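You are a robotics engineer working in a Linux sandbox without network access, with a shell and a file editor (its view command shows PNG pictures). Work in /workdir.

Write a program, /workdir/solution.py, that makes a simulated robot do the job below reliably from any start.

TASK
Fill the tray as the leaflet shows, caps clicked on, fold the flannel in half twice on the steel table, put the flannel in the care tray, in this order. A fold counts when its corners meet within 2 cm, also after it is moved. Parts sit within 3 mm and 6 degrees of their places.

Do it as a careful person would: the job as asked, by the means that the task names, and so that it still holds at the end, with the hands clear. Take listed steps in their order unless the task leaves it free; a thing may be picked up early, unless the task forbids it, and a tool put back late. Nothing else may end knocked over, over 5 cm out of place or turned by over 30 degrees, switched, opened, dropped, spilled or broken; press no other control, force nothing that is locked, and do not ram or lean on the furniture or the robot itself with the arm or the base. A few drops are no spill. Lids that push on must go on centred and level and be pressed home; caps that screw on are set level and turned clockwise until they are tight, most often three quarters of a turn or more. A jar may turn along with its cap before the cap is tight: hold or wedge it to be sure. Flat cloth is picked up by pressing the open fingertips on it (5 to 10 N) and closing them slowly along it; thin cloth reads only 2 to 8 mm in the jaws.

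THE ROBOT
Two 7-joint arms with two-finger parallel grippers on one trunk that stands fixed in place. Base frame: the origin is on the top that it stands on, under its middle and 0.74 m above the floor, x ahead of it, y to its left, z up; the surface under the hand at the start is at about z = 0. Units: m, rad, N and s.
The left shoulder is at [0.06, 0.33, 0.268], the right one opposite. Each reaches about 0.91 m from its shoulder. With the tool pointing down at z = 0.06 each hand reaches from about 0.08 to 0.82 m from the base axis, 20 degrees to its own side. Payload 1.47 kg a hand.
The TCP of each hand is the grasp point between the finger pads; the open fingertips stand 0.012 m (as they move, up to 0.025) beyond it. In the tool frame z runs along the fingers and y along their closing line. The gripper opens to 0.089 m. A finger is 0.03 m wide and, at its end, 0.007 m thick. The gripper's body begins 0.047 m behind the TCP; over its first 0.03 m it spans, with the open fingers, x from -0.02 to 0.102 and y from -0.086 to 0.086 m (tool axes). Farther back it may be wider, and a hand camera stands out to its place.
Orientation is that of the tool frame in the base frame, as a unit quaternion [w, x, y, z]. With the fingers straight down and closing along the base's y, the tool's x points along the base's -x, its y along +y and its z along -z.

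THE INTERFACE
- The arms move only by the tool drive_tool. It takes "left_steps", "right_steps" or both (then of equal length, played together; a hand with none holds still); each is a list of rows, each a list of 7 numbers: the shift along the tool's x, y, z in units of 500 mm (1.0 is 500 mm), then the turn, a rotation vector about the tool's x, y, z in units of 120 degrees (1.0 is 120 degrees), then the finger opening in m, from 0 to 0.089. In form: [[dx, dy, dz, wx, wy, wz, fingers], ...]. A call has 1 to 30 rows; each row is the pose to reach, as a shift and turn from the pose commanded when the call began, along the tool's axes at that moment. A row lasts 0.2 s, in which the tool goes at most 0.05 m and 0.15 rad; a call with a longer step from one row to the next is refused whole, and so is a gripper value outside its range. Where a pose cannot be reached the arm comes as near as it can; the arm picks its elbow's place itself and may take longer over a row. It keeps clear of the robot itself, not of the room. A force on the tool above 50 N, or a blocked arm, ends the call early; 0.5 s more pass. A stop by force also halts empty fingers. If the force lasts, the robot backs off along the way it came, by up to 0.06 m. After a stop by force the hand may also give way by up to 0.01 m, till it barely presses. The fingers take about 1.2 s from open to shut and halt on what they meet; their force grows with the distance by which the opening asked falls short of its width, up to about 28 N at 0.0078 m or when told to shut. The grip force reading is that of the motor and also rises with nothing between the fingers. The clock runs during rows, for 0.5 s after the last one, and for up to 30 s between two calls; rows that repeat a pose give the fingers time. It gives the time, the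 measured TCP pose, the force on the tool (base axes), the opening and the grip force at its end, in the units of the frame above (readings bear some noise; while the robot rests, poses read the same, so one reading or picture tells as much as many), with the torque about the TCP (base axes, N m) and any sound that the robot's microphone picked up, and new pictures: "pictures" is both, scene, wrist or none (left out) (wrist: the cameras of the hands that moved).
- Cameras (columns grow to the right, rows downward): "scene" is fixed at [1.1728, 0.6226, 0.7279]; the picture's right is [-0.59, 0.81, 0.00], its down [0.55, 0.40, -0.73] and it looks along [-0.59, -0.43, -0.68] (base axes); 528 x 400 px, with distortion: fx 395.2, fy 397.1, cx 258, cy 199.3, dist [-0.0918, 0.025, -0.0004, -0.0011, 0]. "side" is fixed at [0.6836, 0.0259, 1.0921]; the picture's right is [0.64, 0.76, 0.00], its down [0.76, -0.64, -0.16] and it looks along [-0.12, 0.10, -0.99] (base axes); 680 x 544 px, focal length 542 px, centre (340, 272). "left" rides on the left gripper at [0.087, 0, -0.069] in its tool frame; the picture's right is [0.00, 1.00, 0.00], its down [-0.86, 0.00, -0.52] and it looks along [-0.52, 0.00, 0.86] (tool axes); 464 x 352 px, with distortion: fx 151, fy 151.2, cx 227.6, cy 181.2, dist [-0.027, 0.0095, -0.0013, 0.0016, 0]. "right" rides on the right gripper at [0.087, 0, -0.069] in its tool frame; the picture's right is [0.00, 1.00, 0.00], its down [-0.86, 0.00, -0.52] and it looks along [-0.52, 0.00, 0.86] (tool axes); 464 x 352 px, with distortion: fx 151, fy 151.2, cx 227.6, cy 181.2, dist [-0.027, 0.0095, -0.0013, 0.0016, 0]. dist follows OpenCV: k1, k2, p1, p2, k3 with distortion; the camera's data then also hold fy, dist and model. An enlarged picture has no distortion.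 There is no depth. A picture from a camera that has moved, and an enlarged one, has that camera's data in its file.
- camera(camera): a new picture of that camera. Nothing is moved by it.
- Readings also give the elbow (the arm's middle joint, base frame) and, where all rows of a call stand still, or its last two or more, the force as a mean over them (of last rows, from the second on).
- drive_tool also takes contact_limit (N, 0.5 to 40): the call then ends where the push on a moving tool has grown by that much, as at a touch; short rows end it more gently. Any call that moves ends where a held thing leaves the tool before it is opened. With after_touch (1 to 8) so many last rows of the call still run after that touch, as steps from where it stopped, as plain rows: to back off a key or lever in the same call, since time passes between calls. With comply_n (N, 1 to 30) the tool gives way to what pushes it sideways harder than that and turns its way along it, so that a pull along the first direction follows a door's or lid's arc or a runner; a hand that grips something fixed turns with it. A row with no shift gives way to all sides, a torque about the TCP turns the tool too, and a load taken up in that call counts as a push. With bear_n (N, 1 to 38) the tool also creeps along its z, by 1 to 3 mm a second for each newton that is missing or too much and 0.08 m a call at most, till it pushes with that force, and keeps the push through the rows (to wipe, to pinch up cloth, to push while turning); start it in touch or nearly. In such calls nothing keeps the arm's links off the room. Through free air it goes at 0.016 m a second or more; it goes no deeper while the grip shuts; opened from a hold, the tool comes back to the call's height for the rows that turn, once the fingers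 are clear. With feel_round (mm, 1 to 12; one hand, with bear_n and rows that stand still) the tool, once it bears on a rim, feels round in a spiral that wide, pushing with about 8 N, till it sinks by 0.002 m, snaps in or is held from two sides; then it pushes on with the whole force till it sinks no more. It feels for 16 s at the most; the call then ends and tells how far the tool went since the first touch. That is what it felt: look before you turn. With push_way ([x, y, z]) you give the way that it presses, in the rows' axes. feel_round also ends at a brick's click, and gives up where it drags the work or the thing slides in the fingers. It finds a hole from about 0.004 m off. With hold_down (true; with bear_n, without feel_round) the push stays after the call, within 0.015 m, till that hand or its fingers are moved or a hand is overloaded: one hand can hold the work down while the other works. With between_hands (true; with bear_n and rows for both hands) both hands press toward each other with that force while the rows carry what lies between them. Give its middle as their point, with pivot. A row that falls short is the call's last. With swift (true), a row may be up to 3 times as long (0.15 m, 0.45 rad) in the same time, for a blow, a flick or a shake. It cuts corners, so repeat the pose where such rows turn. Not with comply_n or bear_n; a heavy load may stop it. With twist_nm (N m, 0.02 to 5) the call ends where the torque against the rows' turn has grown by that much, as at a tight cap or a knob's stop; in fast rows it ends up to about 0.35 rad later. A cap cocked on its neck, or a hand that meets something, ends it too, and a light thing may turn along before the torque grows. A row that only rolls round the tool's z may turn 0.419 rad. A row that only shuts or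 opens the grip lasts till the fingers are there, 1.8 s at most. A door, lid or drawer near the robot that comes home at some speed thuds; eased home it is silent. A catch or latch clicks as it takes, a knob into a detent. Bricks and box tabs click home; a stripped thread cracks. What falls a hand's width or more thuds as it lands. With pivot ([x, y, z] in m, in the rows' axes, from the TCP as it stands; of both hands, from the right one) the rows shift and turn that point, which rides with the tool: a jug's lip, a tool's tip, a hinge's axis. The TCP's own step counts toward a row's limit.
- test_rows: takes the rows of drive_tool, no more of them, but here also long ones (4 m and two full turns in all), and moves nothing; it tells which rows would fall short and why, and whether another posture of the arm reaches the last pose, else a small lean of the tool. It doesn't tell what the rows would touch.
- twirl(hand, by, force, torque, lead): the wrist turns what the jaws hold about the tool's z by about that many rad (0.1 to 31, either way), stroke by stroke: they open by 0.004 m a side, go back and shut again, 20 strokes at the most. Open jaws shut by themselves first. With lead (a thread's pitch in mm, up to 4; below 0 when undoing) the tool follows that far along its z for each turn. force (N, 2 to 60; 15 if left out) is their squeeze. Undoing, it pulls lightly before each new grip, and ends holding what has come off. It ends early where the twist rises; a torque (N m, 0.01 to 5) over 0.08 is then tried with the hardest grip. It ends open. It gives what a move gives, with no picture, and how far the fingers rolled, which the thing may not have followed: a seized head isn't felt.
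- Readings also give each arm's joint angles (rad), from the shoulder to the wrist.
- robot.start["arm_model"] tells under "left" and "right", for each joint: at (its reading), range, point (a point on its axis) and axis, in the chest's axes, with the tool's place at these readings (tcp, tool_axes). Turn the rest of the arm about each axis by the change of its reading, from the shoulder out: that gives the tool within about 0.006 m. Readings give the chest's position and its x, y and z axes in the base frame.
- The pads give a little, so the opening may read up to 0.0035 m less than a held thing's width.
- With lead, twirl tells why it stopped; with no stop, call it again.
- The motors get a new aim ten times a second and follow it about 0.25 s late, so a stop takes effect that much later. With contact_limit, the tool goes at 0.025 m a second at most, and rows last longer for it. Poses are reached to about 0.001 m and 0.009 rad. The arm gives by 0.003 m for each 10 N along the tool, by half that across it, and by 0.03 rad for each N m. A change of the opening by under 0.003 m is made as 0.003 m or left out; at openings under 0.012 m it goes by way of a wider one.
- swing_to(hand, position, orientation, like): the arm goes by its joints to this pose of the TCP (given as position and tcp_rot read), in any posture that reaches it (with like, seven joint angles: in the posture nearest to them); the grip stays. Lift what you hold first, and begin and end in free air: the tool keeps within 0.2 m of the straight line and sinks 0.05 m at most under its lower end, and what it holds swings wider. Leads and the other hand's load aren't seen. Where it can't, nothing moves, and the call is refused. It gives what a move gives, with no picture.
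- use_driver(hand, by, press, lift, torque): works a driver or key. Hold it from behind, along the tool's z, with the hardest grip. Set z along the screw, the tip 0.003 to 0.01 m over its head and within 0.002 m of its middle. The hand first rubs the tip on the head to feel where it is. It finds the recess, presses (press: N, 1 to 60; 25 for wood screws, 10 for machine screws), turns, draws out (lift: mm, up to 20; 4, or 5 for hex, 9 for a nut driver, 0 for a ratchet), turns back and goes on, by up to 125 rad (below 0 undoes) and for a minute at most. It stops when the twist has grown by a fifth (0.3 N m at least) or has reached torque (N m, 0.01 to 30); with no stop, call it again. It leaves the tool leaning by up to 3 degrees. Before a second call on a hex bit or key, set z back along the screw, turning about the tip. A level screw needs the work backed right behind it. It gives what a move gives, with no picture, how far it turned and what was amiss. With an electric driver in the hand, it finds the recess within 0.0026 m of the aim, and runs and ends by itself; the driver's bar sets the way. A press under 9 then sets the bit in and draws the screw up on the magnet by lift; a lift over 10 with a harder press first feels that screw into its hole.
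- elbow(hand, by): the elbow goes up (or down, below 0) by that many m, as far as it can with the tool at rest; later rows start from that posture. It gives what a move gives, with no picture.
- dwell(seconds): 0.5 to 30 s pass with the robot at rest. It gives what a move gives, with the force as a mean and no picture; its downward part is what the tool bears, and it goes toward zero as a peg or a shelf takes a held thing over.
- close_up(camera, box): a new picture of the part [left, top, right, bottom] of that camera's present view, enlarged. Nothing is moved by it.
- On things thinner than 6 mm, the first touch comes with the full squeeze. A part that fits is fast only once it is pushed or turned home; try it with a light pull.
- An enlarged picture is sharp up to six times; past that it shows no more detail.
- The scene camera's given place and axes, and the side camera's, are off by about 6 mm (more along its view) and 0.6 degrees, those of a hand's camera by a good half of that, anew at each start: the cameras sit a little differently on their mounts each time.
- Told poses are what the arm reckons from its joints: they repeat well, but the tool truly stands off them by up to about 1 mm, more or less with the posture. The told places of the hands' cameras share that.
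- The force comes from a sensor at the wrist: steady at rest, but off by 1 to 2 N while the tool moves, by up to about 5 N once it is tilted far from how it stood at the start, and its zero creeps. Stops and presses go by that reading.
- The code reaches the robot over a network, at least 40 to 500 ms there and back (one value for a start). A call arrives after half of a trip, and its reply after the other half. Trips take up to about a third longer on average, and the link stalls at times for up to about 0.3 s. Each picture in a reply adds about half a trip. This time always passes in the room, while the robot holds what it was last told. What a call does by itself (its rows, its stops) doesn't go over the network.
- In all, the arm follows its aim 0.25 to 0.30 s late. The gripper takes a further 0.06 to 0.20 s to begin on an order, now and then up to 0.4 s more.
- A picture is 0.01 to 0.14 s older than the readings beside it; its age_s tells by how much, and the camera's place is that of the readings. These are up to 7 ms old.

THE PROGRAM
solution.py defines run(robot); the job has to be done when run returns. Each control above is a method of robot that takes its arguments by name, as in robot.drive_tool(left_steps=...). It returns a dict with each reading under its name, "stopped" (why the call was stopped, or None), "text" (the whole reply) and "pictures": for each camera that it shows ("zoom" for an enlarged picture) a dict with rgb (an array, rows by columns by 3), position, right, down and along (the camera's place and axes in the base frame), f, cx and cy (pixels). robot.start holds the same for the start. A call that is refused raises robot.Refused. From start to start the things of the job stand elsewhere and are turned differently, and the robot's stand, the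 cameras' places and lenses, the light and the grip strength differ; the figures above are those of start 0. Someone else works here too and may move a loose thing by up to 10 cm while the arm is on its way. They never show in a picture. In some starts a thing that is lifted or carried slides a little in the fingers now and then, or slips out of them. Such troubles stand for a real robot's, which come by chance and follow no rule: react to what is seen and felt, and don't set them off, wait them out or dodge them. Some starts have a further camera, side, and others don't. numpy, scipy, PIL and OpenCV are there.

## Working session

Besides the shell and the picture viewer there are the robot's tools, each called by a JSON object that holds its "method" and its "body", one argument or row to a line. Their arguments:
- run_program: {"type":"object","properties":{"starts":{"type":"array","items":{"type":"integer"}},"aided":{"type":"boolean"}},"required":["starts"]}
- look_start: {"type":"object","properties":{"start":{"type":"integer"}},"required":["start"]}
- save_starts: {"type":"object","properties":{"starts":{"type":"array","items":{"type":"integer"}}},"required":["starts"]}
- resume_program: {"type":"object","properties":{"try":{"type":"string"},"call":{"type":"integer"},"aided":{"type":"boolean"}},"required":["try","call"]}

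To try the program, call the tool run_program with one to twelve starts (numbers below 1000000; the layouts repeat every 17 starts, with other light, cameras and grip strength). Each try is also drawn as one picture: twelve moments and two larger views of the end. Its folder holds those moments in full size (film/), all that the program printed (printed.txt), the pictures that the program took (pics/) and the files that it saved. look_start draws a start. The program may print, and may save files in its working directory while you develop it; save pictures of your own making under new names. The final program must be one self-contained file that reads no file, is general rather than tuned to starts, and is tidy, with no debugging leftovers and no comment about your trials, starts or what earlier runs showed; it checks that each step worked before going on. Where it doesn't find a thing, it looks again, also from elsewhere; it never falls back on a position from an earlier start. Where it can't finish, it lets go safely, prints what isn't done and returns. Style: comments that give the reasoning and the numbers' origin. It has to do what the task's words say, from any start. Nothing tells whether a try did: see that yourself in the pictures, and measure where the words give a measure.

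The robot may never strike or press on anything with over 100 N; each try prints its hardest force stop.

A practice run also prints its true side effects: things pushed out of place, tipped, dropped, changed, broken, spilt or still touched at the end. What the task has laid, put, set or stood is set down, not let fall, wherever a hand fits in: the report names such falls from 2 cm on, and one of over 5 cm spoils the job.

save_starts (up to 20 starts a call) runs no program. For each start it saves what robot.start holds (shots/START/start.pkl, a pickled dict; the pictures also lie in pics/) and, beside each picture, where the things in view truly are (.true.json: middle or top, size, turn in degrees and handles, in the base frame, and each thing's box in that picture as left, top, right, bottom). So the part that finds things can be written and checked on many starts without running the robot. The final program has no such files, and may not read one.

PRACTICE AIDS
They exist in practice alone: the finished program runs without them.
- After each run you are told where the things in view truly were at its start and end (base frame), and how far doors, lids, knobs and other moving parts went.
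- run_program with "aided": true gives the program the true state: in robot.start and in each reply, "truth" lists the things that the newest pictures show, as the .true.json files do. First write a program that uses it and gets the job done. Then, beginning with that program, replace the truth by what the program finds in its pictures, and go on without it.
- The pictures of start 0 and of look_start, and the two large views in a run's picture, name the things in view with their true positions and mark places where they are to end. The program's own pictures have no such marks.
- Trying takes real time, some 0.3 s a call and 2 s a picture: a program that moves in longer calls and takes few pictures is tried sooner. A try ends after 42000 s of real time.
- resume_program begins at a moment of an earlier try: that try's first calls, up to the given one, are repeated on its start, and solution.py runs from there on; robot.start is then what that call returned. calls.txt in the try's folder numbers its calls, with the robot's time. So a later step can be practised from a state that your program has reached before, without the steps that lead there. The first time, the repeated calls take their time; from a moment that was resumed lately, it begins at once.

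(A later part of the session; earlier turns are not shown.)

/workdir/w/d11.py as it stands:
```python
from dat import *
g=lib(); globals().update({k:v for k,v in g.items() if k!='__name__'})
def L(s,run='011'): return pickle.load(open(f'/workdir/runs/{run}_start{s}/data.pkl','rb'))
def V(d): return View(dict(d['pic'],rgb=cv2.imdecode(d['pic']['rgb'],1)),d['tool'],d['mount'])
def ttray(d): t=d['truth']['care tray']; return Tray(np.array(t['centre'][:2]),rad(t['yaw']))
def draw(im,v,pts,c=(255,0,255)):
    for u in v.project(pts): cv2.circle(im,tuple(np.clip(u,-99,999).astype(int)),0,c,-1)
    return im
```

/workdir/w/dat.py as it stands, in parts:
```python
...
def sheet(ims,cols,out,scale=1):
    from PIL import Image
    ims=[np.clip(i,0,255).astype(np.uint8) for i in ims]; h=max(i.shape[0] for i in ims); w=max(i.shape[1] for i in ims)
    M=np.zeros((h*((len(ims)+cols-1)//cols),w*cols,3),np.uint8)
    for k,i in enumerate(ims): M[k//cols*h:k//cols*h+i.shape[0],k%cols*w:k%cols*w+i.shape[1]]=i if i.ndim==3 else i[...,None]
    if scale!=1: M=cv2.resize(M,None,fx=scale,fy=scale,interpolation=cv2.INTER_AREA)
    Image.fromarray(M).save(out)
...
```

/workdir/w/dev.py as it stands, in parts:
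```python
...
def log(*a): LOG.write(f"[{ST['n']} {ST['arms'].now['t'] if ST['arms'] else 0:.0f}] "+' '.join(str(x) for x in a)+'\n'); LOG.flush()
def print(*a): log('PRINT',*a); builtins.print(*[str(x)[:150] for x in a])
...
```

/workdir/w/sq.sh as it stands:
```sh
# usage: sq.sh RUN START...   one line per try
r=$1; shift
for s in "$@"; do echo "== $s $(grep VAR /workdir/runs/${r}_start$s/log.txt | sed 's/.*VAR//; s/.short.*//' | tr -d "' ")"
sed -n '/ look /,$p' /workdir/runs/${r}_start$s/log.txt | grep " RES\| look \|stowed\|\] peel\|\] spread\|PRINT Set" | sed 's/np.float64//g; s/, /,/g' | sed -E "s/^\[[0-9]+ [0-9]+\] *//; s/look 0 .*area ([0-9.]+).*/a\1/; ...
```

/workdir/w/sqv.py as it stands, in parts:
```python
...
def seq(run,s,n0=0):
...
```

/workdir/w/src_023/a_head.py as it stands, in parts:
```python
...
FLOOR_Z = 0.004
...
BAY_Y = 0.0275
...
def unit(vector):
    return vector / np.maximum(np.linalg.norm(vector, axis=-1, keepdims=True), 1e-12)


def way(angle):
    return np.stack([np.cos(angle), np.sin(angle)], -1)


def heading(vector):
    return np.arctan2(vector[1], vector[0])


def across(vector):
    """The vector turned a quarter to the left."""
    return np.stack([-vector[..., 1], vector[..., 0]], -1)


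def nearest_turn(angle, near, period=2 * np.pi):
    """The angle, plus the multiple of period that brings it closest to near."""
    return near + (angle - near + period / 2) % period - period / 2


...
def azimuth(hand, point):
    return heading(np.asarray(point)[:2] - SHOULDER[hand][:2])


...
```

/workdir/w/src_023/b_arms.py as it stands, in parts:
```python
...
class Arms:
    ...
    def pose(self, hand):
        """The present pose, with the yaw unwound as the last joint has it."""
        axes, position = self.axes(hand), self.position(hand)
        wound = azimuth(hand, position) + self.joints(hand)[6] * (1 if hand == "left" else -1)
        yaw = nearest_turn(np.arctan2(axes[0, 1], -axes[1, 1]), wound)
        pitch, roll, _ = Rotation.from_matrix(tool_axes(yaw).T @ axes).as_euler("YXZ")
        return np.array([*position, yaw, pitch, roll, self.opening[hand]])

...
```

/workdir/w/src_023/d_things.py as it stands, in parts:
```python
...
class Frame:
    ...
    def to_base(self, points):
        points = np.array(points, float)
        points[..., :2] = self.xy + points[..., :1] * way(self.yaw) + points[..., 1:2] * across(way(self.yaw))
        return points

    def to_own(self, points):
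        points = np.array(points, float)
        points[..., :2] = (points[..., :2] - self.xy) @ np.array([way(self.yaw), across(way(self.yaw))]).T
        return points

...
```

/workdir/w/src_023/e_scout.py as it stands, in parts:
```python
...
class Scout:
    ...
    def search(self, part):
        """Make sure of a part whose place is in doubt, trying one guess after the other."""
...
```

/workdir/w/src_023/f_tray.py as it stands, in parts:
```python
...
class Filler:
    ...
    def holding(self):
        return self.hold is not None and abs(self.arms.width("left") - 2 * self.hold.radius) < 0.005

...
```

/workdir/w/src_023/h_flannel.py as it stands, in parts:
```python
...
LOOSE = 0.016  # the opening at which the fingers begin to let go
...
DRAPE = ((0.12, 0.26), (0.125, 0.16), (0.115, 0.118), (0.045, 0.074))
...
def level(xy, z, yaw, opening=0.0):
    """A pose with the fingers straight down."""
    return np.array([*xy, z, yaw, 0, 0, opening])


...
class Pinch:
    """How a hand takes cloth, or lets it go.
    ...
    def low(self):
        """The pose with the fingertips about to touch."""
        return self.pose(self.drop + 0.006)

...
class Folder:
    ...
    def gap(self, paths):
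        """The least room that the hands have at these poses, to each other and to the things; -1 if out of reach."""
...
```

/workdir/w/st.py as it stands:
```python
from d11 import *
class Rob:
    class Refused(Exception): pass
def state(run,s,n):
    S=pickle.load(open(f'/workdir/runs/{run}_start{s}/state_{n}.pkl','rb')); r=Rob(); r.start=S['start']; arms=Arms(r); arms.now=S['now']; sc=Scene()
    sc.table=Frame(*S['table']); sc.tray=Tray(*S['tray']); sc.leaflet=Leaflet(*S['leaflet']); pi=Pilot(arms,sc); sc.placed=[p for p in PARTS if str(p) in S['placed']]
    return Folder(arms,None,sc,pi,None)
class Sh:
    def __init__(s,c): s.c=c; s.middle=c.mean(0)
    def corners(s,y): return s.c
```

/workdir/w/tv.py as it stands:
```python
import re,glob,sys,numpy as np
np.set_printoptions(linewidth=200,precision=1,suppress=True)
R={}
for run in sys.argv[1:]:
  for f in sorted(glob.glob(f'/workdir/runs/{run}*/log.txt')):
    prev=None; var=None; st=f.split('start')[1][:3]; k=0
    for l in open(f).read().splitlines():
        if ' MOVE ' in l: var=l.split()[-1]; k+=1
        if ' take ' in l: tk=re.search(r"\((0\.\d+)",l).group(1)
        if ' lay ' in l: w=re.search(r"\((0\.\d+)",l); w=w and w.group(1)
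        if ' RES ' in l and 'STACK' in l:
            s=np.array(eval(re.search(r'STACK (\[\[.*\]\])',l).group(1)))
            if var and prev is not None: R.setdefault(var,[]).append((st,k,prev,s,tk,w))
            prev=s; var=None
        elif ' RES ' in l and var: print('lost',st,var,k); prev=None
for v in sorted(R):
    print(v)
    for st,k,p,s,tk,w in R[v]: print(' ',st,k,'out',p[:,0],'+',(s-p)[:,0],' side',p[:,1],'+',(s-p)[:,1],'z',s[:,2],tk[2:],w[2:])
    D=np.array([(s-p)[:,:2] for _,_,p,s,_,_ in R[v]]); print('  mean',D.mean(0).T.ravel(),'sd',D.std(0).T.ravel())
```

View /tmp/a.png

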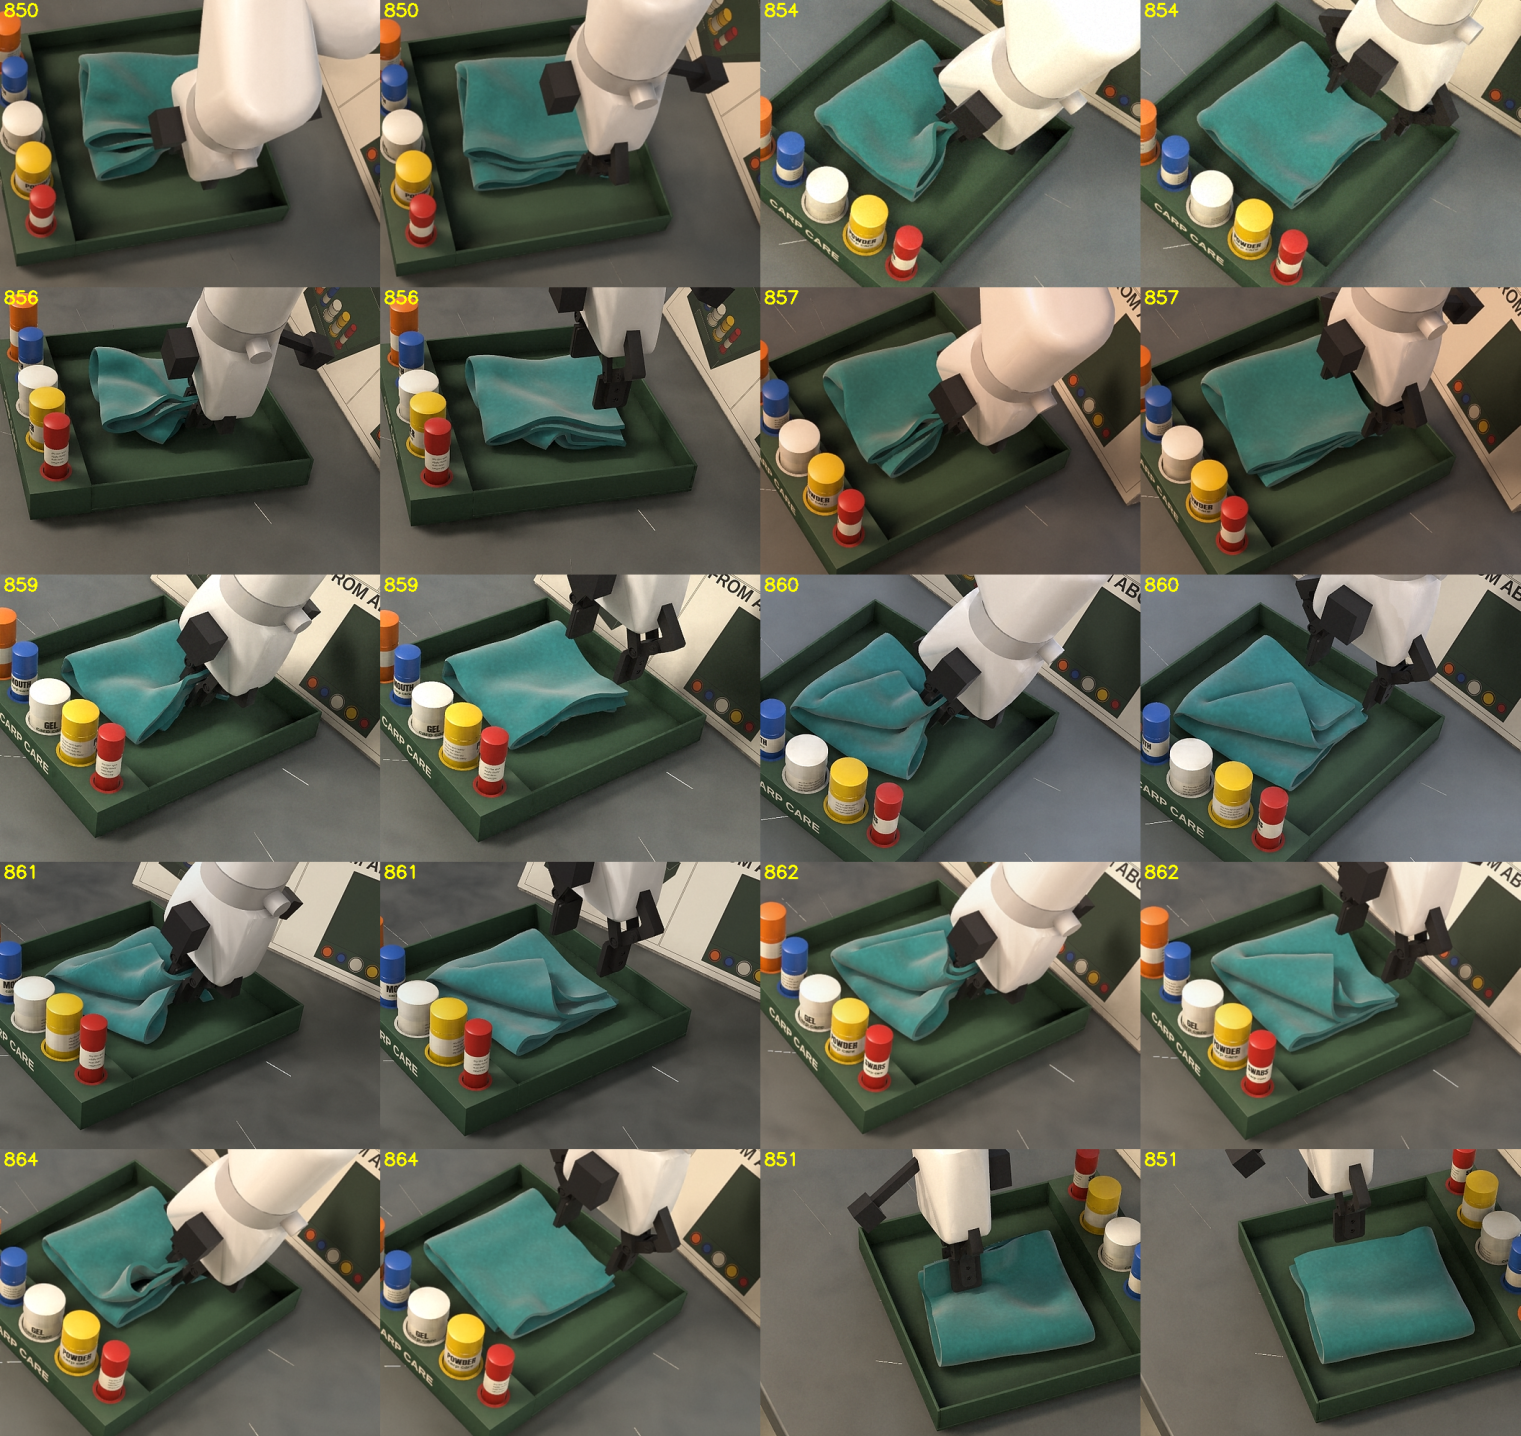

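```bash
cd /workdir/w; cat x5.py; python3 tv.py 021 | cut -c1-200 | head -70; grep -n "def plan_stow" -A22 src_019/h_flannel.py | cut -c1-170
```

```text
CAP=480; MEET=.04
def xkey(robot): f=robot.start['pictures']['scene']['f']+1e3*robot.start['left_position'][0]; return list(XK).index(min(XK,key=lambda s:abs(XK[s]-f)))
# turn, in from end, in from side, opening, drop, force
VARS=dict(A=(0,.048,.045,.062,.013,14),B=(0,.048,.045,.062,.011,10),C=(0,.038,.035,.052,.013,14),D=(90,.045,.048,.062,.012,12),E=(45,.035,.035,.062,.012,12),F=(0,.048,.045,.062,.011,20))
def xmove(f,sh,name):
    turn,a,b,op,drop,force=VARS[name]; log('MOVE',name)
    c=sh.corners(f.scene.table.yaw); out=unit(c[0]+c[3]-c[1]-c[2]); aside=across(out); z=.014
    o2=-way(f.scene.table.yaw); M=f.site().to_base([-.06,-.06]); end=M+(.075-a)*o2+(.075-b)*across(o2); drawn=way(heading(o2)+rad(turn)); up=way(heading(out)+rad(turn))
    k=((.15-a)*np.cos(rad(turn))+(.15-b)*np.sin(rad(turn)))/.098
    def plan(corner):
        spot=corner-a*out-b*aside; p=Pinch(spot,nearest_turn(heading(across(up)),azimuth('left',spot)),op,-up,drop)
        l=Pinch(end,nearest_turn(heading(across(drawn)),p.yaw),.064,-drawn,.008,LOOSE)
        path=[level(spot-bk*k*up,.03+(h-.03)*k,p.yaw) for bk,h in ((.025,.075),(.07,.175))]+[level(end-bk*k*drawn,.03+(h-FLOOR_Z-.03)*k,l.yaw) for bk,h in ((.12,.185),*DRAPE[1:])]+[l.holding(z)]
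        return p,path,l
    p,path,l=plan(c[0]); g=f.gap({'left':[p.low(),*path,l.pose(z)]})
    if g<-.003: log('no room',g); return
    f.hover({'left':p},{'left':path})
    with suppress(Trouble): p,path,l=plan(f.corner(c[0],out,aside))
    f.take({'left':p},{'left':path},force,.004); f.arms.move({'left':path[1:3]},.025); shot(f,'hang',f.arms.position('left')-[0,0,.07],.13); f.arms.move({'left':path[3:]},.025); f.lay({'left':l},z); f.xy=M
def setup(robot):
    i=xkey(robot); P.update(askew=dict(left=[.014,.018][i//3%2],right=-.004),drop=[.005,.007][i//6%2]); log('VAR',i,P)
    Filler.fill=lambda s:None; Folder.peel=lambda *a:1/0
    def stow(f,sh):
        names=ORDER[i%len(ORDER)]
        for n in names:
            xmove(f,sh,n); sh=f.look(2)
            if f.arms.now['t']>CAP-40 or sh.sides(f.scene.table.yaw).max()>.2: break
        raise RuntimeError('end')
    Folder.stow=stow
ORDER='AEDCB BDECF CAFED DFBAE EBCFA FCADB EDACF DEFBC CEBDA AFCEB BADFE FBEAD'.split()
lost 716 E 5
A
  699 1 out [-2  9 -6] + [-2 -1 -1]  side [  4  -6 -10] + [0 0 2] z [ 7  9 23] 0125 0125
  712 2 out [-2  2 -6] + [5 4 0]  side [ 2 -1  1] + [-3 -5 -3] z [ 5 12 22] 014 014
  716 4 out [11 27 26] + [-2 -2 -3]  side [ 1  0 -8] + [-2 -2 -2] z [ 3  0 13] 0128 0124
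  726 5 out [ 9 19 11] + [4 1 4]  side [  8 -15 -13] + [-1 -5 -2] z [ 0  1 26] 0128 0124
  729 3 out [ 4  3 -6] + [4 9 8]  side [ 2  4 -7] + [-1 -6 -2] z [ 4 13 21] 0128 0128
  733 3 out [ 5 15  8] + [-2 -5 -7]  side [3 2 1] + [ 4 -1  2] z [ 5  7 23] 0157 0157
  746 5 out [ 8 16  9] + [ 3  0 -2]  side [6 2 4] + [-5 -5 -4] z [ 3  7 22] 0133 0127
  750 1 out [-1  3 -3] + [2 2 3]  side [2 1 1] + [-3 -5 -1] z [ 6 11 18] 0155 0155
  760 2 out [ 0 11 14] + [ 0  0 -4]  side [  1  -4 -11] + [0 0 1] z [ 6  8 18] 0132 0124
  763 4 out [12 18 16] + [ -1  -9 -10]  side [12 10  8] + [-10  -9  -3] z [ 1  8 24] 0123 012
  mean [ 1.1 -0.1 -1.2 -2.1 -3.8 -1.2] sd [2.7 4.6 5.  3.5 2.8 2. ]
B
  699 5 out [ -1   6 -13] + [2 0 0]  side [ 3 -4 -1] + [2 0 0] z [ 5 16 24] 0122 0122
  709 1 out [-3 13 -1] + [ 0 -2  0]  side [ 8 -1 -2] + [-2 -4  0] z [ 5  3 22] 0136 0136
  716 3 out [ 3 18 18] + [8 9 8]  side [ 3  1 -6] + [-2 -1 -2] z [ 3  0 14] 0116 0116
  726 2 out [-2 13  9] + [ 1 -3 -4]  side [ 6 -4 -6] + [-2 -6 -3] z [ 6  8 22] 0139 0128
  729 5 out [ 6 11  3] + [ 5 -3 -4]  side [ 4  1 -8] + [3 5 9] z [ 6 16 26] 0113 0113
  743 4 out [-6  2  2] + [12 13  9]  side [13  9 12] + [-2 -3 -5] z [ 3  4 21] 0115 0111
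  746 3 out [ 2 13  4] + [9 6 8]  side [13  8  7] + [-10 -10  -6] z [ 7 11 24] 0133 0104
  750 5 out [16 26 23] + [9 2 7]  side [ 3 -1  0] + [-11  -6  -6] z [-1  5 13] 0101 0097
  760 1 out [-1 14 17] + [ 1 -3 -3]  side [  4  -3 -11] + [-3 -1  0] z [ 6  6 15] 0164 016
  763 2 out [-1  1 -3] + [2 3 4]  side [ 3  1 -1] + [-2 -3 -3] z [ 6 11 24] 0131 0127
  mean [ 4.9  2.2  2.5 -2.9 -2.9 -1.6] sd [4.1 5.3 5.  4.2 3.9 4.2]
C
  699 4 out [ 1 10 -6] + [-2 -4 -7]  side [ 3 -3 -3] + [ 0 -1  2] z [ 5 16 25] 0115 0115
  709 4 out [ 4 18  4] + [3 0 2]  side [ -1 -11  -5] + [-3 -3  1] z [ 7  5 23] 0087 0087
  712 1 out [-5  0 -8] + [3 2 2]  side [ 1 -3 -6] + [1 2 7] z [ 7 15 24] 0108 0113
  726 3 out [-1 10  5] + [6 3 3]  side [  4 -10  -9] + [ 1 -1 -2] z [ 7 12 25] 0133 0133
  729 2 out [ -1  -4 -16] + [ 5  7 10]  side [ 1  1 -7] + [1 3 0] z [ 8 15 21] 0104 0107
  733 4 out [ 3 10  1] + [ 4  9 10]  side [7 1 3] + [-6 -3 -1] z [ 6  6 22] 0143 0143
  743 5 out [ 6 15 11] + [32 35 36]  side [11  6  7] + [-22 -19 -15] z [ 0  1 13] 0144 0141
  746 1 out [-6  0 -6] + [2 8 6]  side [8 6 1] + [ 3 -2  3] z [ 7 14 24] 0104 0104
  750 3 out [-1  6  0] + [11 11 14]  side [-1 -6 -3] + [ 0  0 -3] z [ 6  9 20] 0137 0137
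  mean [ 7.1  7.9  8.4 -2.8 -2.7 -0.9] sd [ 9.4 10.6 11.3  7.2  6.1  5.7]
D
  699 3 out [ 0 13 -2] + [ 1 -3 -4]  side [ 4 -5 -5] + [-1  2  2] z [ 6 17 27] 0131 0131
  709 2 out [-3 11 -1] + [ 2  2 -1]  side [ 6 -5 -2] + [-7  0 -3] z [ 7 12 25] 0131 0131
  712 5 out [13 21  8] + [ 0 -5 -4]  side [  4 -10  -4] + [ 2 11  6] z [14 22 29] 012 0124
  716 1 out [-4 16 15] + [5 1 1]  side [ 7  3 -9] + [-2  3  3] z [ 4  5 24] 0124 0128
  729 4 out [ 8 12  2] + [-2 -1  1]  side [ 1 -2 -9] + [3 3 1] z [ 4 15 23] 0116 0116
  733 2 out [ 1 13  8] + [4 2 0]  side [ 2  1 -4] + [1 1 5] z [ 5  9 24] 0147 0143
  743 1 out [-6  2  1] + [1 4 0]  side [10  5  2] + [11 18 19] z [-1  6 19] 0148 0144
  746 4 out [11 19 12] + [-3 -3 -3]  side [ 3 -2  1] + [3 4 3] z [ 7 13 22] 0133 0133
  760 3 out [ 0 11 10] + [3 2 0]  side [  1  -4 -10] + [-1  0  6] z [ 5 10 18] 0132 0132
  763 5 out [11  9  6] + [-5 -6 -7]  side [2 1 5] + [6 7 6] z [ 1  9 23] 0141 0137
  mean [ 0.6 -0.7 -1.7  1.5  4.9  4.8] sd [3.  3.2 2.5 4.6 5.4 5.4]
E
  699 2 out [-4  8 -7] + [4 5 5]  side [ 4 -6 -8] + [0 1 3] z [ 7  9 22] 0093 0093
  709 3 out [-1 13 -2] + [5 5 6]  side [-1 -5 -5] + [ 0 -6  0] z [ 6 11 21] 0085 008
  712 4 out [ 6 12 -1] + [7 9 9]  side [ -6 -11  -8] + [10  1  4] z [ 8 13 22] 0092 0092
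  726 1 out [-6  8  5] + [4 5 4]  side [  6  -4 -12] + [0 0 6] z [ 8  9 22] 0088 0083
  733 1 out [-1  8  4] + [2 5 4]  side [ 1  0 -9] + [1 1 5] z [ 6  9 22] 0084 008
  743 2 out [-5  6  1] + [-4 -8 -4]  side [21 23 21] + [ -6 -10  -5] z [ 1  4 22] 0089 0089
  746 2 out [-4  8  0] + [6 5 4]  side [11  4  4] + [2 4 3] z [10 16 26] 0083 0083
  750 4 out [10 17 14] + [6 9 9]  side [-1 -6 -6] + [4 5 6] z [ 9 14 24] 008 0076
  760 5 out [ 1 11  7] + [2 4 7]  side [ 2 -5 -4] + [5 9 8] z [ 9  5 22] 0084 008
  763 3 out [1 4 1] + [11 14 15]  side [ 1 -2 -4] + [11 12 12] z [ 7 11 27] 0076 0076
  mean [4.3 5.3 5.9 2.7 1.7 4.2] sd [3.7 5.3 4.6 4.8 6.1 4.3]
F
  709 5 out [ 7 18  6] + [6 7 6]  side [ -4 -14  -4] + [5 6 3] z [ 4  0 21] 0131 0131
  712 3 out [ 3  6 -6] + [3 6 5]  side [-1 -6 -2] + [-5 -5 -6] z [ 6  9 23] 014 014
  716 2 out [ 1 17 16] + [2 1 2]  side [ 5  6 -6] + [-2 -5  0] z [ 4  1 18] 0104 0104
  726 4 out [ 5 13  8] + [4 6 3]  side [  5 -11 -11] + [ 3 -4 -2] z [ 3  7 22] 0121 0124
  729 1 out [ -1  -8 -14] + [ 0  4 -2]  side [ 2  4 -7] + [-1 -3  0] z [ 6 12 21] 0119 0119
  733 5 out [ 7 19 11] + [6 2 7]  side [ 1 -2  2] + [-2  5  3] z [ 2  5 19] 0143 0143
  743 3 out [-9 -2 -3] + [3 4 5]  side [15 13 16] + [-2 -4 -4] z [ 1  3 20] 0129 0126
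  750 2 out [1 5 0] + [-2  1  0]  side [-1 -4  0] + [ 0 -2 -3] z [ 6  9 19] 0145 0145
  760 4 out [ 3 13 10] + [-2 -2 -3]  side [ 0 -4 -4] + [ 2 -1  0] z [ 6  9 20] 0124 0115
417:    def plan_stow(self, corner, outward):
418-        """The pinch at the open end of the folded flannel, the path into the bay and the landing there."""
419-        tray, aside = self.scene.tray, across(outward)
420-        spot = corner - 0.052 * outward - 0.06 * aside
421-        # The outer fingertip runs on the table, below the four layers, and scoops their ends up together.
422-        pinch = Pinch(spot, nearest_turn(heading(aside), azimuth("left", spot)), 0.056, -outward, 0.011)
423-        z, options = FLOOR_Z + 0.014, []
424-        for quarter in range(4):
425-            drawn = way(tray.yaw + quarter * np.pi / 2)
426-            end = tray.to_base([0, BAY_Y]) + 0.022 * drawn + 0.015 * across(drawn)
427-            landing = Pinch(end, nearest_turn(heading(across(drawn)), azimuth("left", end)), 0.064, -drawn, 0.008, LOOSE)
428-            path = [level(spot - back * outward, height, pinch.yaw) for back, height in ((0.025, 0.075), (0.07, 0.175), (0.1, 0.26))]
429-            path += [level(end - back * drawn, height, landing.yaw) for back, height in DRAPE] + [landing.holding(z)]
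430-            gap = self.gap({"left": [pinch.low(), *path, landing.pose(z)]})
431-            # The bay is 3 cm longer along the row of sockets.
432-            options.append((min(gap, 0.012) - 0.003 * (quarter % 2) - 0.0003 * abs(landing.yaw - pinch.yaw), path, landing))
433-        gap, path, landing = best(options)
434-        return (pinch, path, landing) if gap > -0.005 else None
435-
436-    def stow(self, shape):
437-        """Tells whether there was room for it."""
438-        scene = self.scene
439-        self.pilot.travel("left", self.scout.station(scene.tray.xy, 0.24))
```

```bash
cd /workdir/w; N=60 bash sq.sh 019 681 682 683 685 688 690 693 696 | sed -E 's/a0.*\|F2/F2/'; sed -n '/second_fold/,/peel/p' ../runs/023_start865/log.txt | head -24 | cut -c1-230
```

```text
== 681 
F2 [[-1,4,7],[4,-4,11],[-9,-4,26]] max 13 u75|l2[149,152,146,148] m18|stow [[-5,9,8],[-2,1,16],[-19,5,28]] max 20 u510|l2[153,155,150,151] m22|
== 682 
F2 [[-4,4,5],[8,1,14],[2,-6,19]] max 13 u17|l2[148,150,149,148] m13|stow [[3,8,5],[13,3,11],[4,-2,20]] max 13 u414|l2[155,152,148,155] m14|
== 683 
F2 [[-7,6,4],[1,1,10],[-3,-4,21]] max 11 u81|l2[142,153,145,151] m13|stow [[6,3,5],[16,-5,5],[9,-2,21]] max 17 u648|l2[146,148,154,163] m14|
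== 685 
F2 [[-4,1,6],[1,2,12],[-11,1,26]] max 11 u69|l2[150,151,148,150] m17|stow [[7,-1,5],[12,1,11],[-4,2,27]] max 16 u484|l2[160,154,149,154] m20|
== 688 
F2 [[-9,-1,5],[3,-3,7],[6,-2,13]] max 16 u71|l2[147,155,150,150] m13|stow [[-1,-3,5],[10,-3,7],[14,-4,12]] max 16 u653|l2[150,148,153,164] m14|
== 690 
F2 [[-6,11,6],[-6,9,13],[-20,8,20]] max 22 u59|l2[148,151,149,148] m21|stow [[-4,13,4],[-3,7,13],[-18,10,20]] max 21 u662|l2[152,153,152,153] m21|
== 693 
F2 [[-3,0,6],[3,-6,11],[-8,-6,20]] max 11 u14|l2[147,151,147,149] m18|stow [[-5,2,6],[0,-4,11],[-13,-2,19]] max 13 u419|l2[151,151,148,156] m20|
== 696 
F2 [[-1,-1,9],[4,-4,16],[-8,-1,28]] max 13 u69|l2[155,151,146,151] m17|stow [[9,-7,7],[13,-15,14],[0,-13,27]] max 20 u660|l2[143,159,162,153] m19|
[250 519] second_fold
[252 522]  corner [333, 49] -> [332, 48]
[257 534]  take ['second_fold'] {'left': (0.0067, [242, 116, 50], 0.1)}
[259 535]  corner [30, 34] -> [27, 36]
[261 539]  corner [21, 36] -> [28, 34]
[263 540]  corner [28, 34] -> [28, 34]
[263 540]  lay {'left': (0.0067, [77, 106, 54])}
[264 540]  shot over [[33, 34, 17], [59, 37, 63], [103, 48, 47], [29, 36, 3]] 0.26 0.071
[268 547]  shot laid [[33, 32, 9], [28, 32, 14], [33, 38, 24], [28, 36, 3]] 0.26 0.036
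[268 547]  RES ['second_fold'] STACK [[-6, 4, 6], [0, 4, 11], [-5, -2, 21]] max 8 base [28, 36, 3]
[271 551] look 2 True sides [145, 150, 147, 147] at [[25, 32], [170, 41], [161, 191], [14, 178]] blunt [2, 2, 3, 2] area 0.24 mis 13 STACK [[-6, 4, 6], [0, 4, 11], [-5, -2, 21]] max 8 base [28, 36, 3]
[271 551] stow
[273 555] peel
```

```bash
cd /workdir; python3 w/build.py; cd w; grep -n "BAY_Y\|BAY_HALF\|TRAY_HALF" src/d_things.py src/a_head.py | head -5; grep -n "def hand_points" -A22 src/*.py | cut -d- -f3- ; grep -n "def room" -A16 src/d_tscene.py;  grep -n "def reachable" -A12 src/*.py | cut -d- -f3-; cat src/e_pilot.py
```

```text
2089 lines
src/d_things.py:146:                for corners in (SQUARE * TRAY_HALF, SQUARE * BAY_HALF + [0, BAY_Y])]
src/d_things.py:152:        outside = np.maximum(np.max(np.abs(own[..., :2]) - TRAY_HALF, -1), 4 * (own[..., 2] - DECK_Z))
src/d_things.py:153:        in_bay = np.minimum(np.min(BAY_HALF - np.abs(own[..., :2] - [0, BAY_Y]), -1), 4 * (own[..., 2] - FLOOR_Z))
src/a_head.py:38:TRAY_HALF = np.array([0.125, 0.1375])
src/a_head.py:43:BAY_Y = 0.0275
src/d_things.py:177:def hand_points(opening):
    """Points on the underside of the gripper and its camera, in the tool frame."""
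    tip, inner = tip_length(opening), opening / 2
    # A finger is 0.007 thick at its end and thickens in two steps toward its knuckle.
    finger = np.concatenate([grid(span(0.016, 0.008), np.linspace(inner, inner + thick, 3), [z])
                             for z, thick in ((tip, 0.008), (tip - 0.012, 0.016), (tip - 0.04, 0.03))])
    return np.concatenate([finger, finger * [1, -1, 1],
                           grid(span(0.02, 0.02), span(0.086, 0.0143), [-0.047]),
                           grid(np.linspace(0.06, 0.105, 4), span(0.025, 0.0125), [-0.047]),
                           grid(np.linspace(-0.045, 0.06, 6), span(0.075, 0.025), [-0.077, -0.15]),
                           grid(span(0.045, 0.045), span(0.045, 0.045), [-0.11, -0.19, -0.23, -0.27])])


def reachable(hand, position, axes):
    """Whether the arm has this pose with both its elbow and its wrist well bent."""
    # The wrist bends 0.247 behind the TCP and 0.076 aside; the links to it are 0.298 and 0.351 long.
    wrist = position - 0.247 * axes[:, 2] - SHOULDER[hand]
    wrist -= 0.076 * unit(wrist - (wrist @ axes[:, 2]) * axes[:, 2])
    length = np.linalg.norm(wrist)
    if not 0.135 < length < 0.625:
        return False
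    # The forearm's axis lies 0.22 rad steeper than its link.
    slope = np.arcsin(wrist[2] / length) - np.arccos((length ** 2 + 0.351 ** 2 - 0.298 ** 2) / (0.702 * length)) - 0.22
50:    def room(self, points, others, mind_cloth=True):
51-        """The least gap between these points and the things; level tops may come four times as close."""
52-        gaps = [4 * points[:, 2], self.tray.distance(points), self.leaflet.distance(points) - 0.02]
53-        gaps += [other.distance(points) for other in others]
54-        if mind_cloth:
55-            gaps.append(self.heap.distance(points))
56-        return np.min(gaps)
57-
58-    def ground(self, xy):
59-        """The height of what a thing would lie on here."""
60-        low, high = self.tray.distance(np.array([[*xy, 0.0], [*xy, 0.02]]))
61-        return DECK_Z if high < 0 else FLOOR_Z if low < 0 else 0.0
62-
63-    def find_table(self, views):
64-        """The table's free edge, about 45 degrees to the robot's right; the floor is yellower than the steel."""
65-        options = []
66-        warmths = [np.log((view.rgb[..., 0] + 3) / (view.rgb[..., 2] + 3)) for view in views]
src/d_things.py:190:def reachable(hand, position, axes):
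    """Whether the arm has this pose with both its elbow and its wrist well bent."""
    # The wrist bends 0.247 behind the TCP and 0.076 aside; the links to it are 0.298 and 0.351 long.
    wrist = position - 0.247 * axes[:, 2] - SHOULDER[hand]
    wrist -= 0.076 * unit(wrist - (wrist @ axes[:, 2]) * axes[:, 2])
    length = np.linalg.norm(wrist)
    if not 0.135 < length < 0.625:
        return False
    # The forearm's axis lies 0.22 rad steeper than its link.
    slope = np.arcsin(wrist[2] / length) - np.arccos((length ** 2 + 0.351 ** 2 - 0.298 ** 2) / (0.702 * length)) - 0.22
    forearm = np.append(np.cos(slope) * unit(wrist[:2]), np.sin(slope))
    return forearm @ axes[:, 2] < np.cos(0.35)


# ---------------------------------------------------------------- getting about

TRAVEL_Z = 0.145  # the fingertips clear the tallest capped bottle by 2 cm
SWING_Z = 0.21  # a change of posture may dip the tool by 5 cm
# Where each hand is out of the other's way, and the right one out of the pictures.
ASIDE = {"left": np.array([0.58, 0.32, 0.33, rad(-30), 0, 0, WIDE]), "right": np.array([0.3, -0.56, 0.3, rad(20), 0, 0, 0.06])}
TWISTS = (-0.8, -0.4, 0.0, 0.4, 0.8)
# Balls (x, y, z, radius) that fill out the mast between the arms, and a hand in its tool frame.
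MAST = np.r_[[[0, 0, 0.03, 0.05], [0, 0, 0.07, 0.045]], np.linspace([-0.01, 0, 0.11, 0.025], [-0.13, 0, 0.6, 0.025], 15)]
HAND_BALLS = np.concatenate([grid([0], [-0.04, 0.04], [0], [0.025]), grid([0], [-0.05, 0, 0.05], [-0.07, -0.12], [0.038]),
                             grid([0.075], [0], [-0.075], [0.035]), grid([0], [0], [-0.17, -0.22], [0.048])])


class Pilot:
    """Takes a hand from place to place over the things, and minds its elbow.

    The upper arm's twist creeps with every trip of the hand.  Left alone, the
    elbow would end up in the leaflet or down on the table.
    """

    def __init__(self, arms, scene):
        self.arms, self.scene = arms, scene

    def strain(self, hand, course):
        """How awkward a run of joint angles is: 0 is easy, 1 is worth a change of posture."""
        course = np.array(course)
        strain = 4 * max(0, np.abs(course[:, 2]).max() - 0.9) + 4 * max(0, np.abs(course[:, 6]).max() - 2.85)
        strain += 4 * max(0, np.abs(course[:, 4]).max() - 1.3)
        gap = 0.03
        for joints in course[::2]:
            _, _, points, axes = self.arms.links(hand, joints)
            upper = np.outer([0, 0.2, 0.4, 0.7, 1], points[2] - SHOULDER[hand]) + SHOULDER[hand]
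            # The links are 0.047 in radius; the first third of the upper arm runs 0.062 aside.
            body = np.concatenate([upper, upper[:3] - 0.062 * axes[1], np.linspace(points[3], points[4], 4)])
            gap = min(gap, body[:, 2].min() - 0.16)
            if self.scene.leaflet:
                gap = min(gap, self.scene.leaflet.distance(body).min() - 0.047)
        return strain + (0.03 - gap) / 0.005

    def ease(self, hand, path):
        """Take the posture, here in free air, in which the path ahead is easiest."""
        arms = self.arms
        now = self.strain(hand, arms.foresee(hand, arms.joints(hand), path))
        if now < 1:
            return
        postures = [arms.twisted(hand, arms.pose(hand), twist) for twist in TWISTS]
        strains = [self.strain(hand, arms.foresee(hand, joints, path)) + 0.2 * abs(joints[2]) for joints in postures]
        for index in np.argsort(strains):
            if strains[index] > now - 0.6:
                return
            if arms.position(hand)[2] < SWING_Z - 0.01:
                arms.to(hand, z=SWING_Z)
            if arms.swing(hand, arms.twisted(hand, arms.pose(hand), TWISTS[index])):
                return

    def balls(self, hand, pose):
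        """Middles and radii of balls that fill out the hand, the wrist, the forearm and the shoulder at a pose."""
        _, _, points, _ = self.arms.links(hand, self.arms.twisted(hand, pose, 0.0))
        middles = np.concatenate([pose[:3] + HAND_BALLS[:, :3] @ tool_axes(*pose[3:6]).T,
                                  np.linspace(points[3], points[4], 6), points[5:],
                                  at_height([SHOULDER[hand]] * 4, [0.04, 0.12, 0.2, 0.28])])
        return np.c_[middles, np.r_[HAND_BALLS[:, 3], [0.05] * 8, [0.07] * 4]]

    def apart(self, poses):
        """The least gap between the two arms, and from them to the mast, at a pose for each hand."""
        left, right = (self.balls(hand, np.array(poses[hand])) for hand in HANDS)
        return min((cdist(some[:, :3], others[:, :3]) - some[:, 3:] - others[:, 3]).min()
                   for some, others in ((left, right), (left, MAST), (right, MAST)))

    def route(self, hand, pose, over):
        """Up to a height, across and down to the pose."""
        start, goal, shoulder = self.arms.pose(hand), np.array(pose, float), SHOULDER[hand][:2]
        clear = np.r_[start[:2], max(start[2], min(over, TRAVEL_Z)), start[3:]]
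        start[2] = max(start[2], over, goal[2])
        goal[2] = max(over, goal[2])
        path = [start, goal]
        # Turned round with a steep pitch, the wrist would go through straight.
        if max(abs(start[4]), abs(goal[4])) > rad(35):
            path[1:1] = [np.r_[end[:4], 0, end[5:]] for end in path]
        # Close by its shoulder the arm would fold up, so the way bends round that.
        middle = (start[:2] + goal[:2]) / 2 - shoulder
        if np.linalg.norm(middle) < 0.22:
            path.insert(len(path) // 2, np.r_[shoulder + 0.25 * unit(middle), (start + goal)[2:4] / 2, 0, 0, KEEP])
        for point in path:
            # A stretched arm can only be higher if it is drawn in.
            while np.linalg.norm(point[:2] - shoulder) > 0.55 and not reachable(hand, point[:3], tool_axes(*point[3:6])):
                point[:2] -= 0.01 * unit(point[:2] - shoulder)
        return [clear, *path, pose]

    def travel(self, hand, pose, over=TRAVEL_Z, then=(), step=0.045):
        """Go to a pose over the things; then is the path that is meant to follow."""
        self.ease(hand, self.route(hand, pose, over) + list(then))
        self.arms.move({hand: self.route(hand, pose, over)}, step)
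```

```bash
cd /workdir/w; cat > so.py <<'E'
from st import *
import glob,re
def states():
    out={}
    for run in('019','023'):
        for p in sorted(glob.glob(f'/workdir/runs/{run}_start*')):
            s=int(p.split('start')[1]); LL=open(p+'/log.txt').read().splitlines()
            for l in LL:
                if '] look 2' in l:
                    n=int(l[1:].split()[0]); f=state(run,s,n); out[s%17]=(s,f,f.scene.table.to_base(np.array(eval(re.search(r'at (\[\[.*?\]\])',l).group(1)))/1e3)); break
    return dict(sorted(out.items()))
if __name__=='__main__':
  for k,(s,f,c) in states().items():
    sc=f.scene; tray=sc.tray; out=unit(c[0]+c[3]-c[1]-c[2]); aside=across(out); spot=c[0]-.046*out-.045*aside; row=[]
    for flip in(0,1):
        pinch=Pinch(spot,nearest_turn(heading(aside)+flip*np.pi,azimuth('left',spot)),.062,-out,.012); r=[f"P{f.gap({'left':[pinch.low(),pinch.pose(.1)]})*1e3:5.0f}"]
        for q in range(4):
            drawn=way(tray.yaw+q*np.pi/2); end=tray.to_base([0,BAY_Y])+.025*drawn+.028*across(drawn); z=FLOOR_Z+.014
            l=Pinch(end,nearest_turn(heading(across(drawn))+flip*np.pi,azimuth('left',end)),.064,-drawn,.008,LOOSE)
            path=[level(end-b*drawn,h,l.yaw) for b,h in DRAPE]+[l.holding(z),l.pose(z)]
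            r.append(f"{f.gap({'left':path})*1e3:5.0f}/{np.degrees(l.yaw-pinch.yaw):4.0f}")
        row.append(' '.join(r))
    print(f"{k:2d} {s} tray {np.round(sc.table.to_own(tray.xy),2)} {np.degrees(tray.yaw-sc.table.yaw):4.0f} |",' | '.join(row))
E
python3 so.py
```

```text
 0 850 tray [0.6  0.28]    0 | P   23    22/ 183 -1000/ -87    -7/   3   -10/  93 | P-1000    22/ 183 -1000/ 273    22/ 363   -10/  93
 1 851 tray [0.59 0.28]  172 | P   23    22/ -11     7/  79    -7/ 169   -10/-101 | P   23    22/ 349     7/  79    22/ 169   -10/ 259
 2 682 tray [0.49 0.26]   97 | P   23 -1000/ -90     7/   0    -7/  90 -1000/ 180 | P   23 -1000/ 270 -1000/ 360    22/  90   -10/ 180
 3 683 tray [0.6  0.27]    1 | P   23    22/ 177 -1000/ -93    -7/  -3   -10/  87 | P   23    22/ 177 -1000/ 267    22/ 357   -10/  87
 4 854 tray [0.56 0.28]    0 | P   23    22/ 179 -1000/ -91    -7/  -1   -10/  89 | P-1000    22/ 179 -1000/ 269    22/ 359   -10/  89
 5 685 tray [0.57 0.29]   90 | P   23 -1000/ -88     7/   2    -7/  92   -10/ 182 | P-1000 -1000/ 272     7/ 362    22/  92   -10/ 182
 6 856 tray [0.56 0.28]   -1 | P   23    22/ 175 -1000/ -95    -7/  -5   -10/  85 | P   23    22/ 175 -1000/ 265    22/ 355   -10/  85
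 7 857 tray [0.6  0.28]    0 | P   23    22/ 182 -1000/ -88    -7/   2   -10/  92 | P-1000    22/ 182 -1000/ 272    22/ 362   -10/  92
 8 688 tray [0.6  0.28]    0 | P   23    22/ 181 -1000/ -89    -7/   1   -10/  91 | P-1000    22/ 181 -1000/ 271    22/ 361   -10/  91
 9 859 tray [0.6  0.27]    0 | P   23    17/ 181     7/ -89 -1000/   1   -10/  91 | P   23    22/ 181     7/ 271 -1000/ 361   -10/  91
10 860 tray [0.6  0.27]    0 | P   23    22/ 180     7/ -90 -1000/  -0   -10/  90 | P   23    22/ 180     7/ 270 -1000/ 360   -10/  90
11 861 tray [0.6  0.27]    1 | P   23    22/ 178 -1000/ -92    -7/  -2   -10/  88 | P   23    22/ 178 -1000/ 268    22/ 358   -10/  88
12 862 tray [0.6  0.28]    0 | P   23    19/ 181 -1000/ -89    -7/   1   -10/  91 | P-1000    22/ 181 -1000/ 271    22/ 361   -10/  91
13 693 tray [0.5  0.26]  172 | P   23    22/ -10     7/  80    -7/ 170 -1000/-100 | P   23    22/ 350     7/  80    22/ 170 -1000/ 260
14 864 tray [0.55 0.28]   -0 | P   23    22/ 179 -1000/ -91    -7/  -1   -10/  89 | P-1000    22/ 179 -1000/ 269    22/ 359   -10/  89
15 865 tray [0.5  0.28]    6 | P   23 -1000/ 182 -1000/ -88    -7/   2   -10/  92 | P   23    22/ 182 -1000/ 272    22/ 362   -10/  92
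16 696 tray [0.6  0.27]    0 | P   23    22/ 178 -1000/ -92    -7/  -2   -10/  88 | P   23    22/ 178 -1000/ 268    22/ 358   -10/  88
```

```bash
cd /workdir/w; for s in 850 851 854 856 857 859 860 861 862 864 865; do echo "== $s"; sed -n '/] look 1/,/RES ..second/p' ../runs/023_start$s/log.txt | head -14 | grep -v "second_fold$\|shot laid" | sed -E 's/np.float64//; s/^\[[0-9]+ [0-9]+\] *//; s/look 1.* at (\[\[[^]]*\], \[[^]]*\]).*STRIP/L\1/; s/take ..second_fold.. ..left..//; s/, /,/g; s/shot over/over/; s/corner /c/; s/ -> />/; s/RES.*STACK/RES/' | tr '\n' ' '; echo; done
```

```text
== 850
L[[96,36],[389,43] [[20,3,9],[-4,-3,15]] base [95,38,3] c[389,43]>[387,43]  (0.0115,[298,113,50],0.3)} c[85,36]>[87,36] c[81,36]>[75,38] c[75,38]>[69,40] lay {'left': (0.0115,[126,109,54])} over [[112,40,65],[158,53,34],[66,43,3],[71,45,18]] 0.26 0.065 RES [[-4,-1,10],[-9,4,15],[-13,2,27]] max 14 base [64,42,3] 
== 851
L[[92,37],[382,44] [[25,-11,12],[-1,-16,13]] base [93,31,3] c[382,44]>[382,43]  (0.0072,[292,112,50],0.1)} c[81,36]>[77,35] c[71,35]>[77,33] c[77,33]>[77,33] lay {'left': (0.0072,[127,104,54])} over [[80,48,12],[112,58,59],[151,41,44],[79,32,3]] 0.27 0.075 RES [[-1,-15,6],[-4,-19,12],[-5,-2,15]] max 19 base [78,32,3] 
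== 854
L[[93,18],[383,30] [[19,-1,15],[-11,-3,16]] base [91,18,6] c[383,30]>[383,31]  (0.0084,[292,99,50],0.7)} c[82,17]>[82,17] c[76,17]>[78,16] c[78,16]>[77,16] lay {'left': (0.0084,[128,88,55])} over [[85,18,13],[111,29,65],[164,37,33],[75,17,5]] 0.24 0.071 RES [[-10,-2,5],[0,-4,7],[2,-2,14]] max 12 base [75,17,4] 
== 856
L[[96,29],[385,57] [[16,2,14],[-6,7,20]] base [95,39,3] c[385,57]>[385,55]  (0.0105,[292,118,50],0.1)} c[85,28]>[77,31] c[71,31]>[75,29] c[75,29]>[75,29] lay {'left': (0.0105,[122,103,54])} over [[78,30,16],[101,41,64],[153,47,29],[74,39,3]] 0.26 0.067 RES [[-5,11,5],[1,6,10],[-5,8,21]] max 12 base [74,39,3] 
== 857
L[[95,54],[389,45] [[21,-1,-3],[-8,-8,3]] base [96,52,10] c[389,45]>[388,44]  (0.0112,[304,119,51],-0.2)} c[84,54]>[84,54] c[78,54]>[79,53] c[79,53]>[79,53] lay {'left': (0.0112,[135,120,54])} over [[81,53,9],[167,63,33],[113,56,53],[89,60,11]] 0.26 0.061 RES [[-8,-8,3],[-10,-3,8],[-4,-2,13]] max 11 base [81,53,7] 
== 859
L[[97,35],[388,48] [[18,2,13],[-1,-1,17]] base [98,35,3] c[388,48]>[387,48]  (0.0081,[297,116,52],0.1)} c[86,35]>[83,34] c[77,34]>[81,34] c[81,34]>[81,34] lay {'left': (0.0081,[131,105,54])} over [[83,33,16],[104,52,69],[162,62,42],[82,34,3]] 0.25 0.07 RES [[-2,2,5],[12,-4,7],[10,-6,18]] max 15 base [82,34,3] 
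== 860
L[[92,24],[383,33] [[11,1,8],[-5,2,11]] base [93,28,7] c[383,33]>[382,33]  (0.0073,[294,103,50],-0.8)} c[81,24]>[68,25] c[62,25]>[61,23] c[61,23]>[59,22] lay {'left': (0.0073,[112,93,54])} over [[64,21,14],[111,36,76],[145,40,44],[60,25,7]] 0.25 0.076 RES [[-6,4,3],[10,-3,4],[-7,-6,17]] max 17 base [59,24,7] 
== 861
L[[93,40],[385,48] [[14,-3,7],[-3,-3,18]] base [93,40,3] c[385,48]>[384,46]  (0.0079,[295,116,51],0.4)} c[82,40]>[78,39] c[72,39]>[72,38] c[72,38]>[71,37] lay {'left': (0.0079,[123,108,54])} over [[76,37,15],[95,49,61],[151,63,53],[73,37,3]] 0.26 0.071 RES [[-4,1,8],[3,-3,13],[-8,-6,20]] max 12 base [72,37,3] 
== 862
L[[89,37],[378,37] [[24,3,8],[-6,3,17]] base [91,36,3] c[378,37]>[377,37]  (0.0089,[291,110,51],0.2)} c[78,37]>[73,37] c[67,37]>[69,34] c[69,34]>[69,32] lay {'left': (0.0089,[122,103,54])} over [[78,29,17],[95,49,65],[156,56,40],[71,33,3]] 0.24 0.071 RES [[-8,5,6],[4,-1,9],[6,-5,18]] max 17 base [71,33,3] L[[96,42],[385,20] [[2,-67,3],[-3,-64,8]] base [98,40,10] c[385,20]>[385,20] 
== 864
L[[98,37],[390,40] [[17,3,7],[-4,-1,6]] base [98,38,6] c[390,40]>[389,39]  (0.0084,[301,111,50],0.3)} c[87,37]>[96,37] c[90,37]>[94,37] c[94,37]>[93,38] lay {'left': (0.0084,[145,107,55])} over [[142,47,75],[177,56,29],[92,38,6],[98,39,13]] 0.23 0.075 RES [[-5,-1,6],[13,1,10],[6,-1,26]] max 18 base [93,37,3] 
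== 865
L[[41,34],[333,49] [[17,10,8],[-4,1,19]] base [41,37,3] c[333,49]>[332,48]  (0.0067,[242,116,50],0.1)} c[30,34]>[27,36] c[21,36]>[28,34] c[28,34]>[28,34] lay {'left': (0.0067,[77,106,54])} over [[33,34,17],[59,37,63],[103,48,47],[29,36,3]] 0.26 0.071 RES [[-6,4,6],[0,4,11],[-5,-2,21]] max 8 base [28,36,3] L[[45,19],[332,60] [[19,-54,10],[6,-76,11]] base [47,18,3] peel take ['draw_out'] {'left': (0.0084,[286,100,86],0.0)} 
```

```bash
cd /workdir/w; python3 - <<'E'
import sqv; from sqv import *
ims=[]
for s,n0 in((851,300),(856,300),(860,300),(862,285),(865,272)):
    q=seq('023',s,n0); print(s,len(q)); ims+=q
sheet(ims,7,'/tmp/a.png',.78)
E
```

```text
851 6
856 8
860 5
862 8
865 7
```

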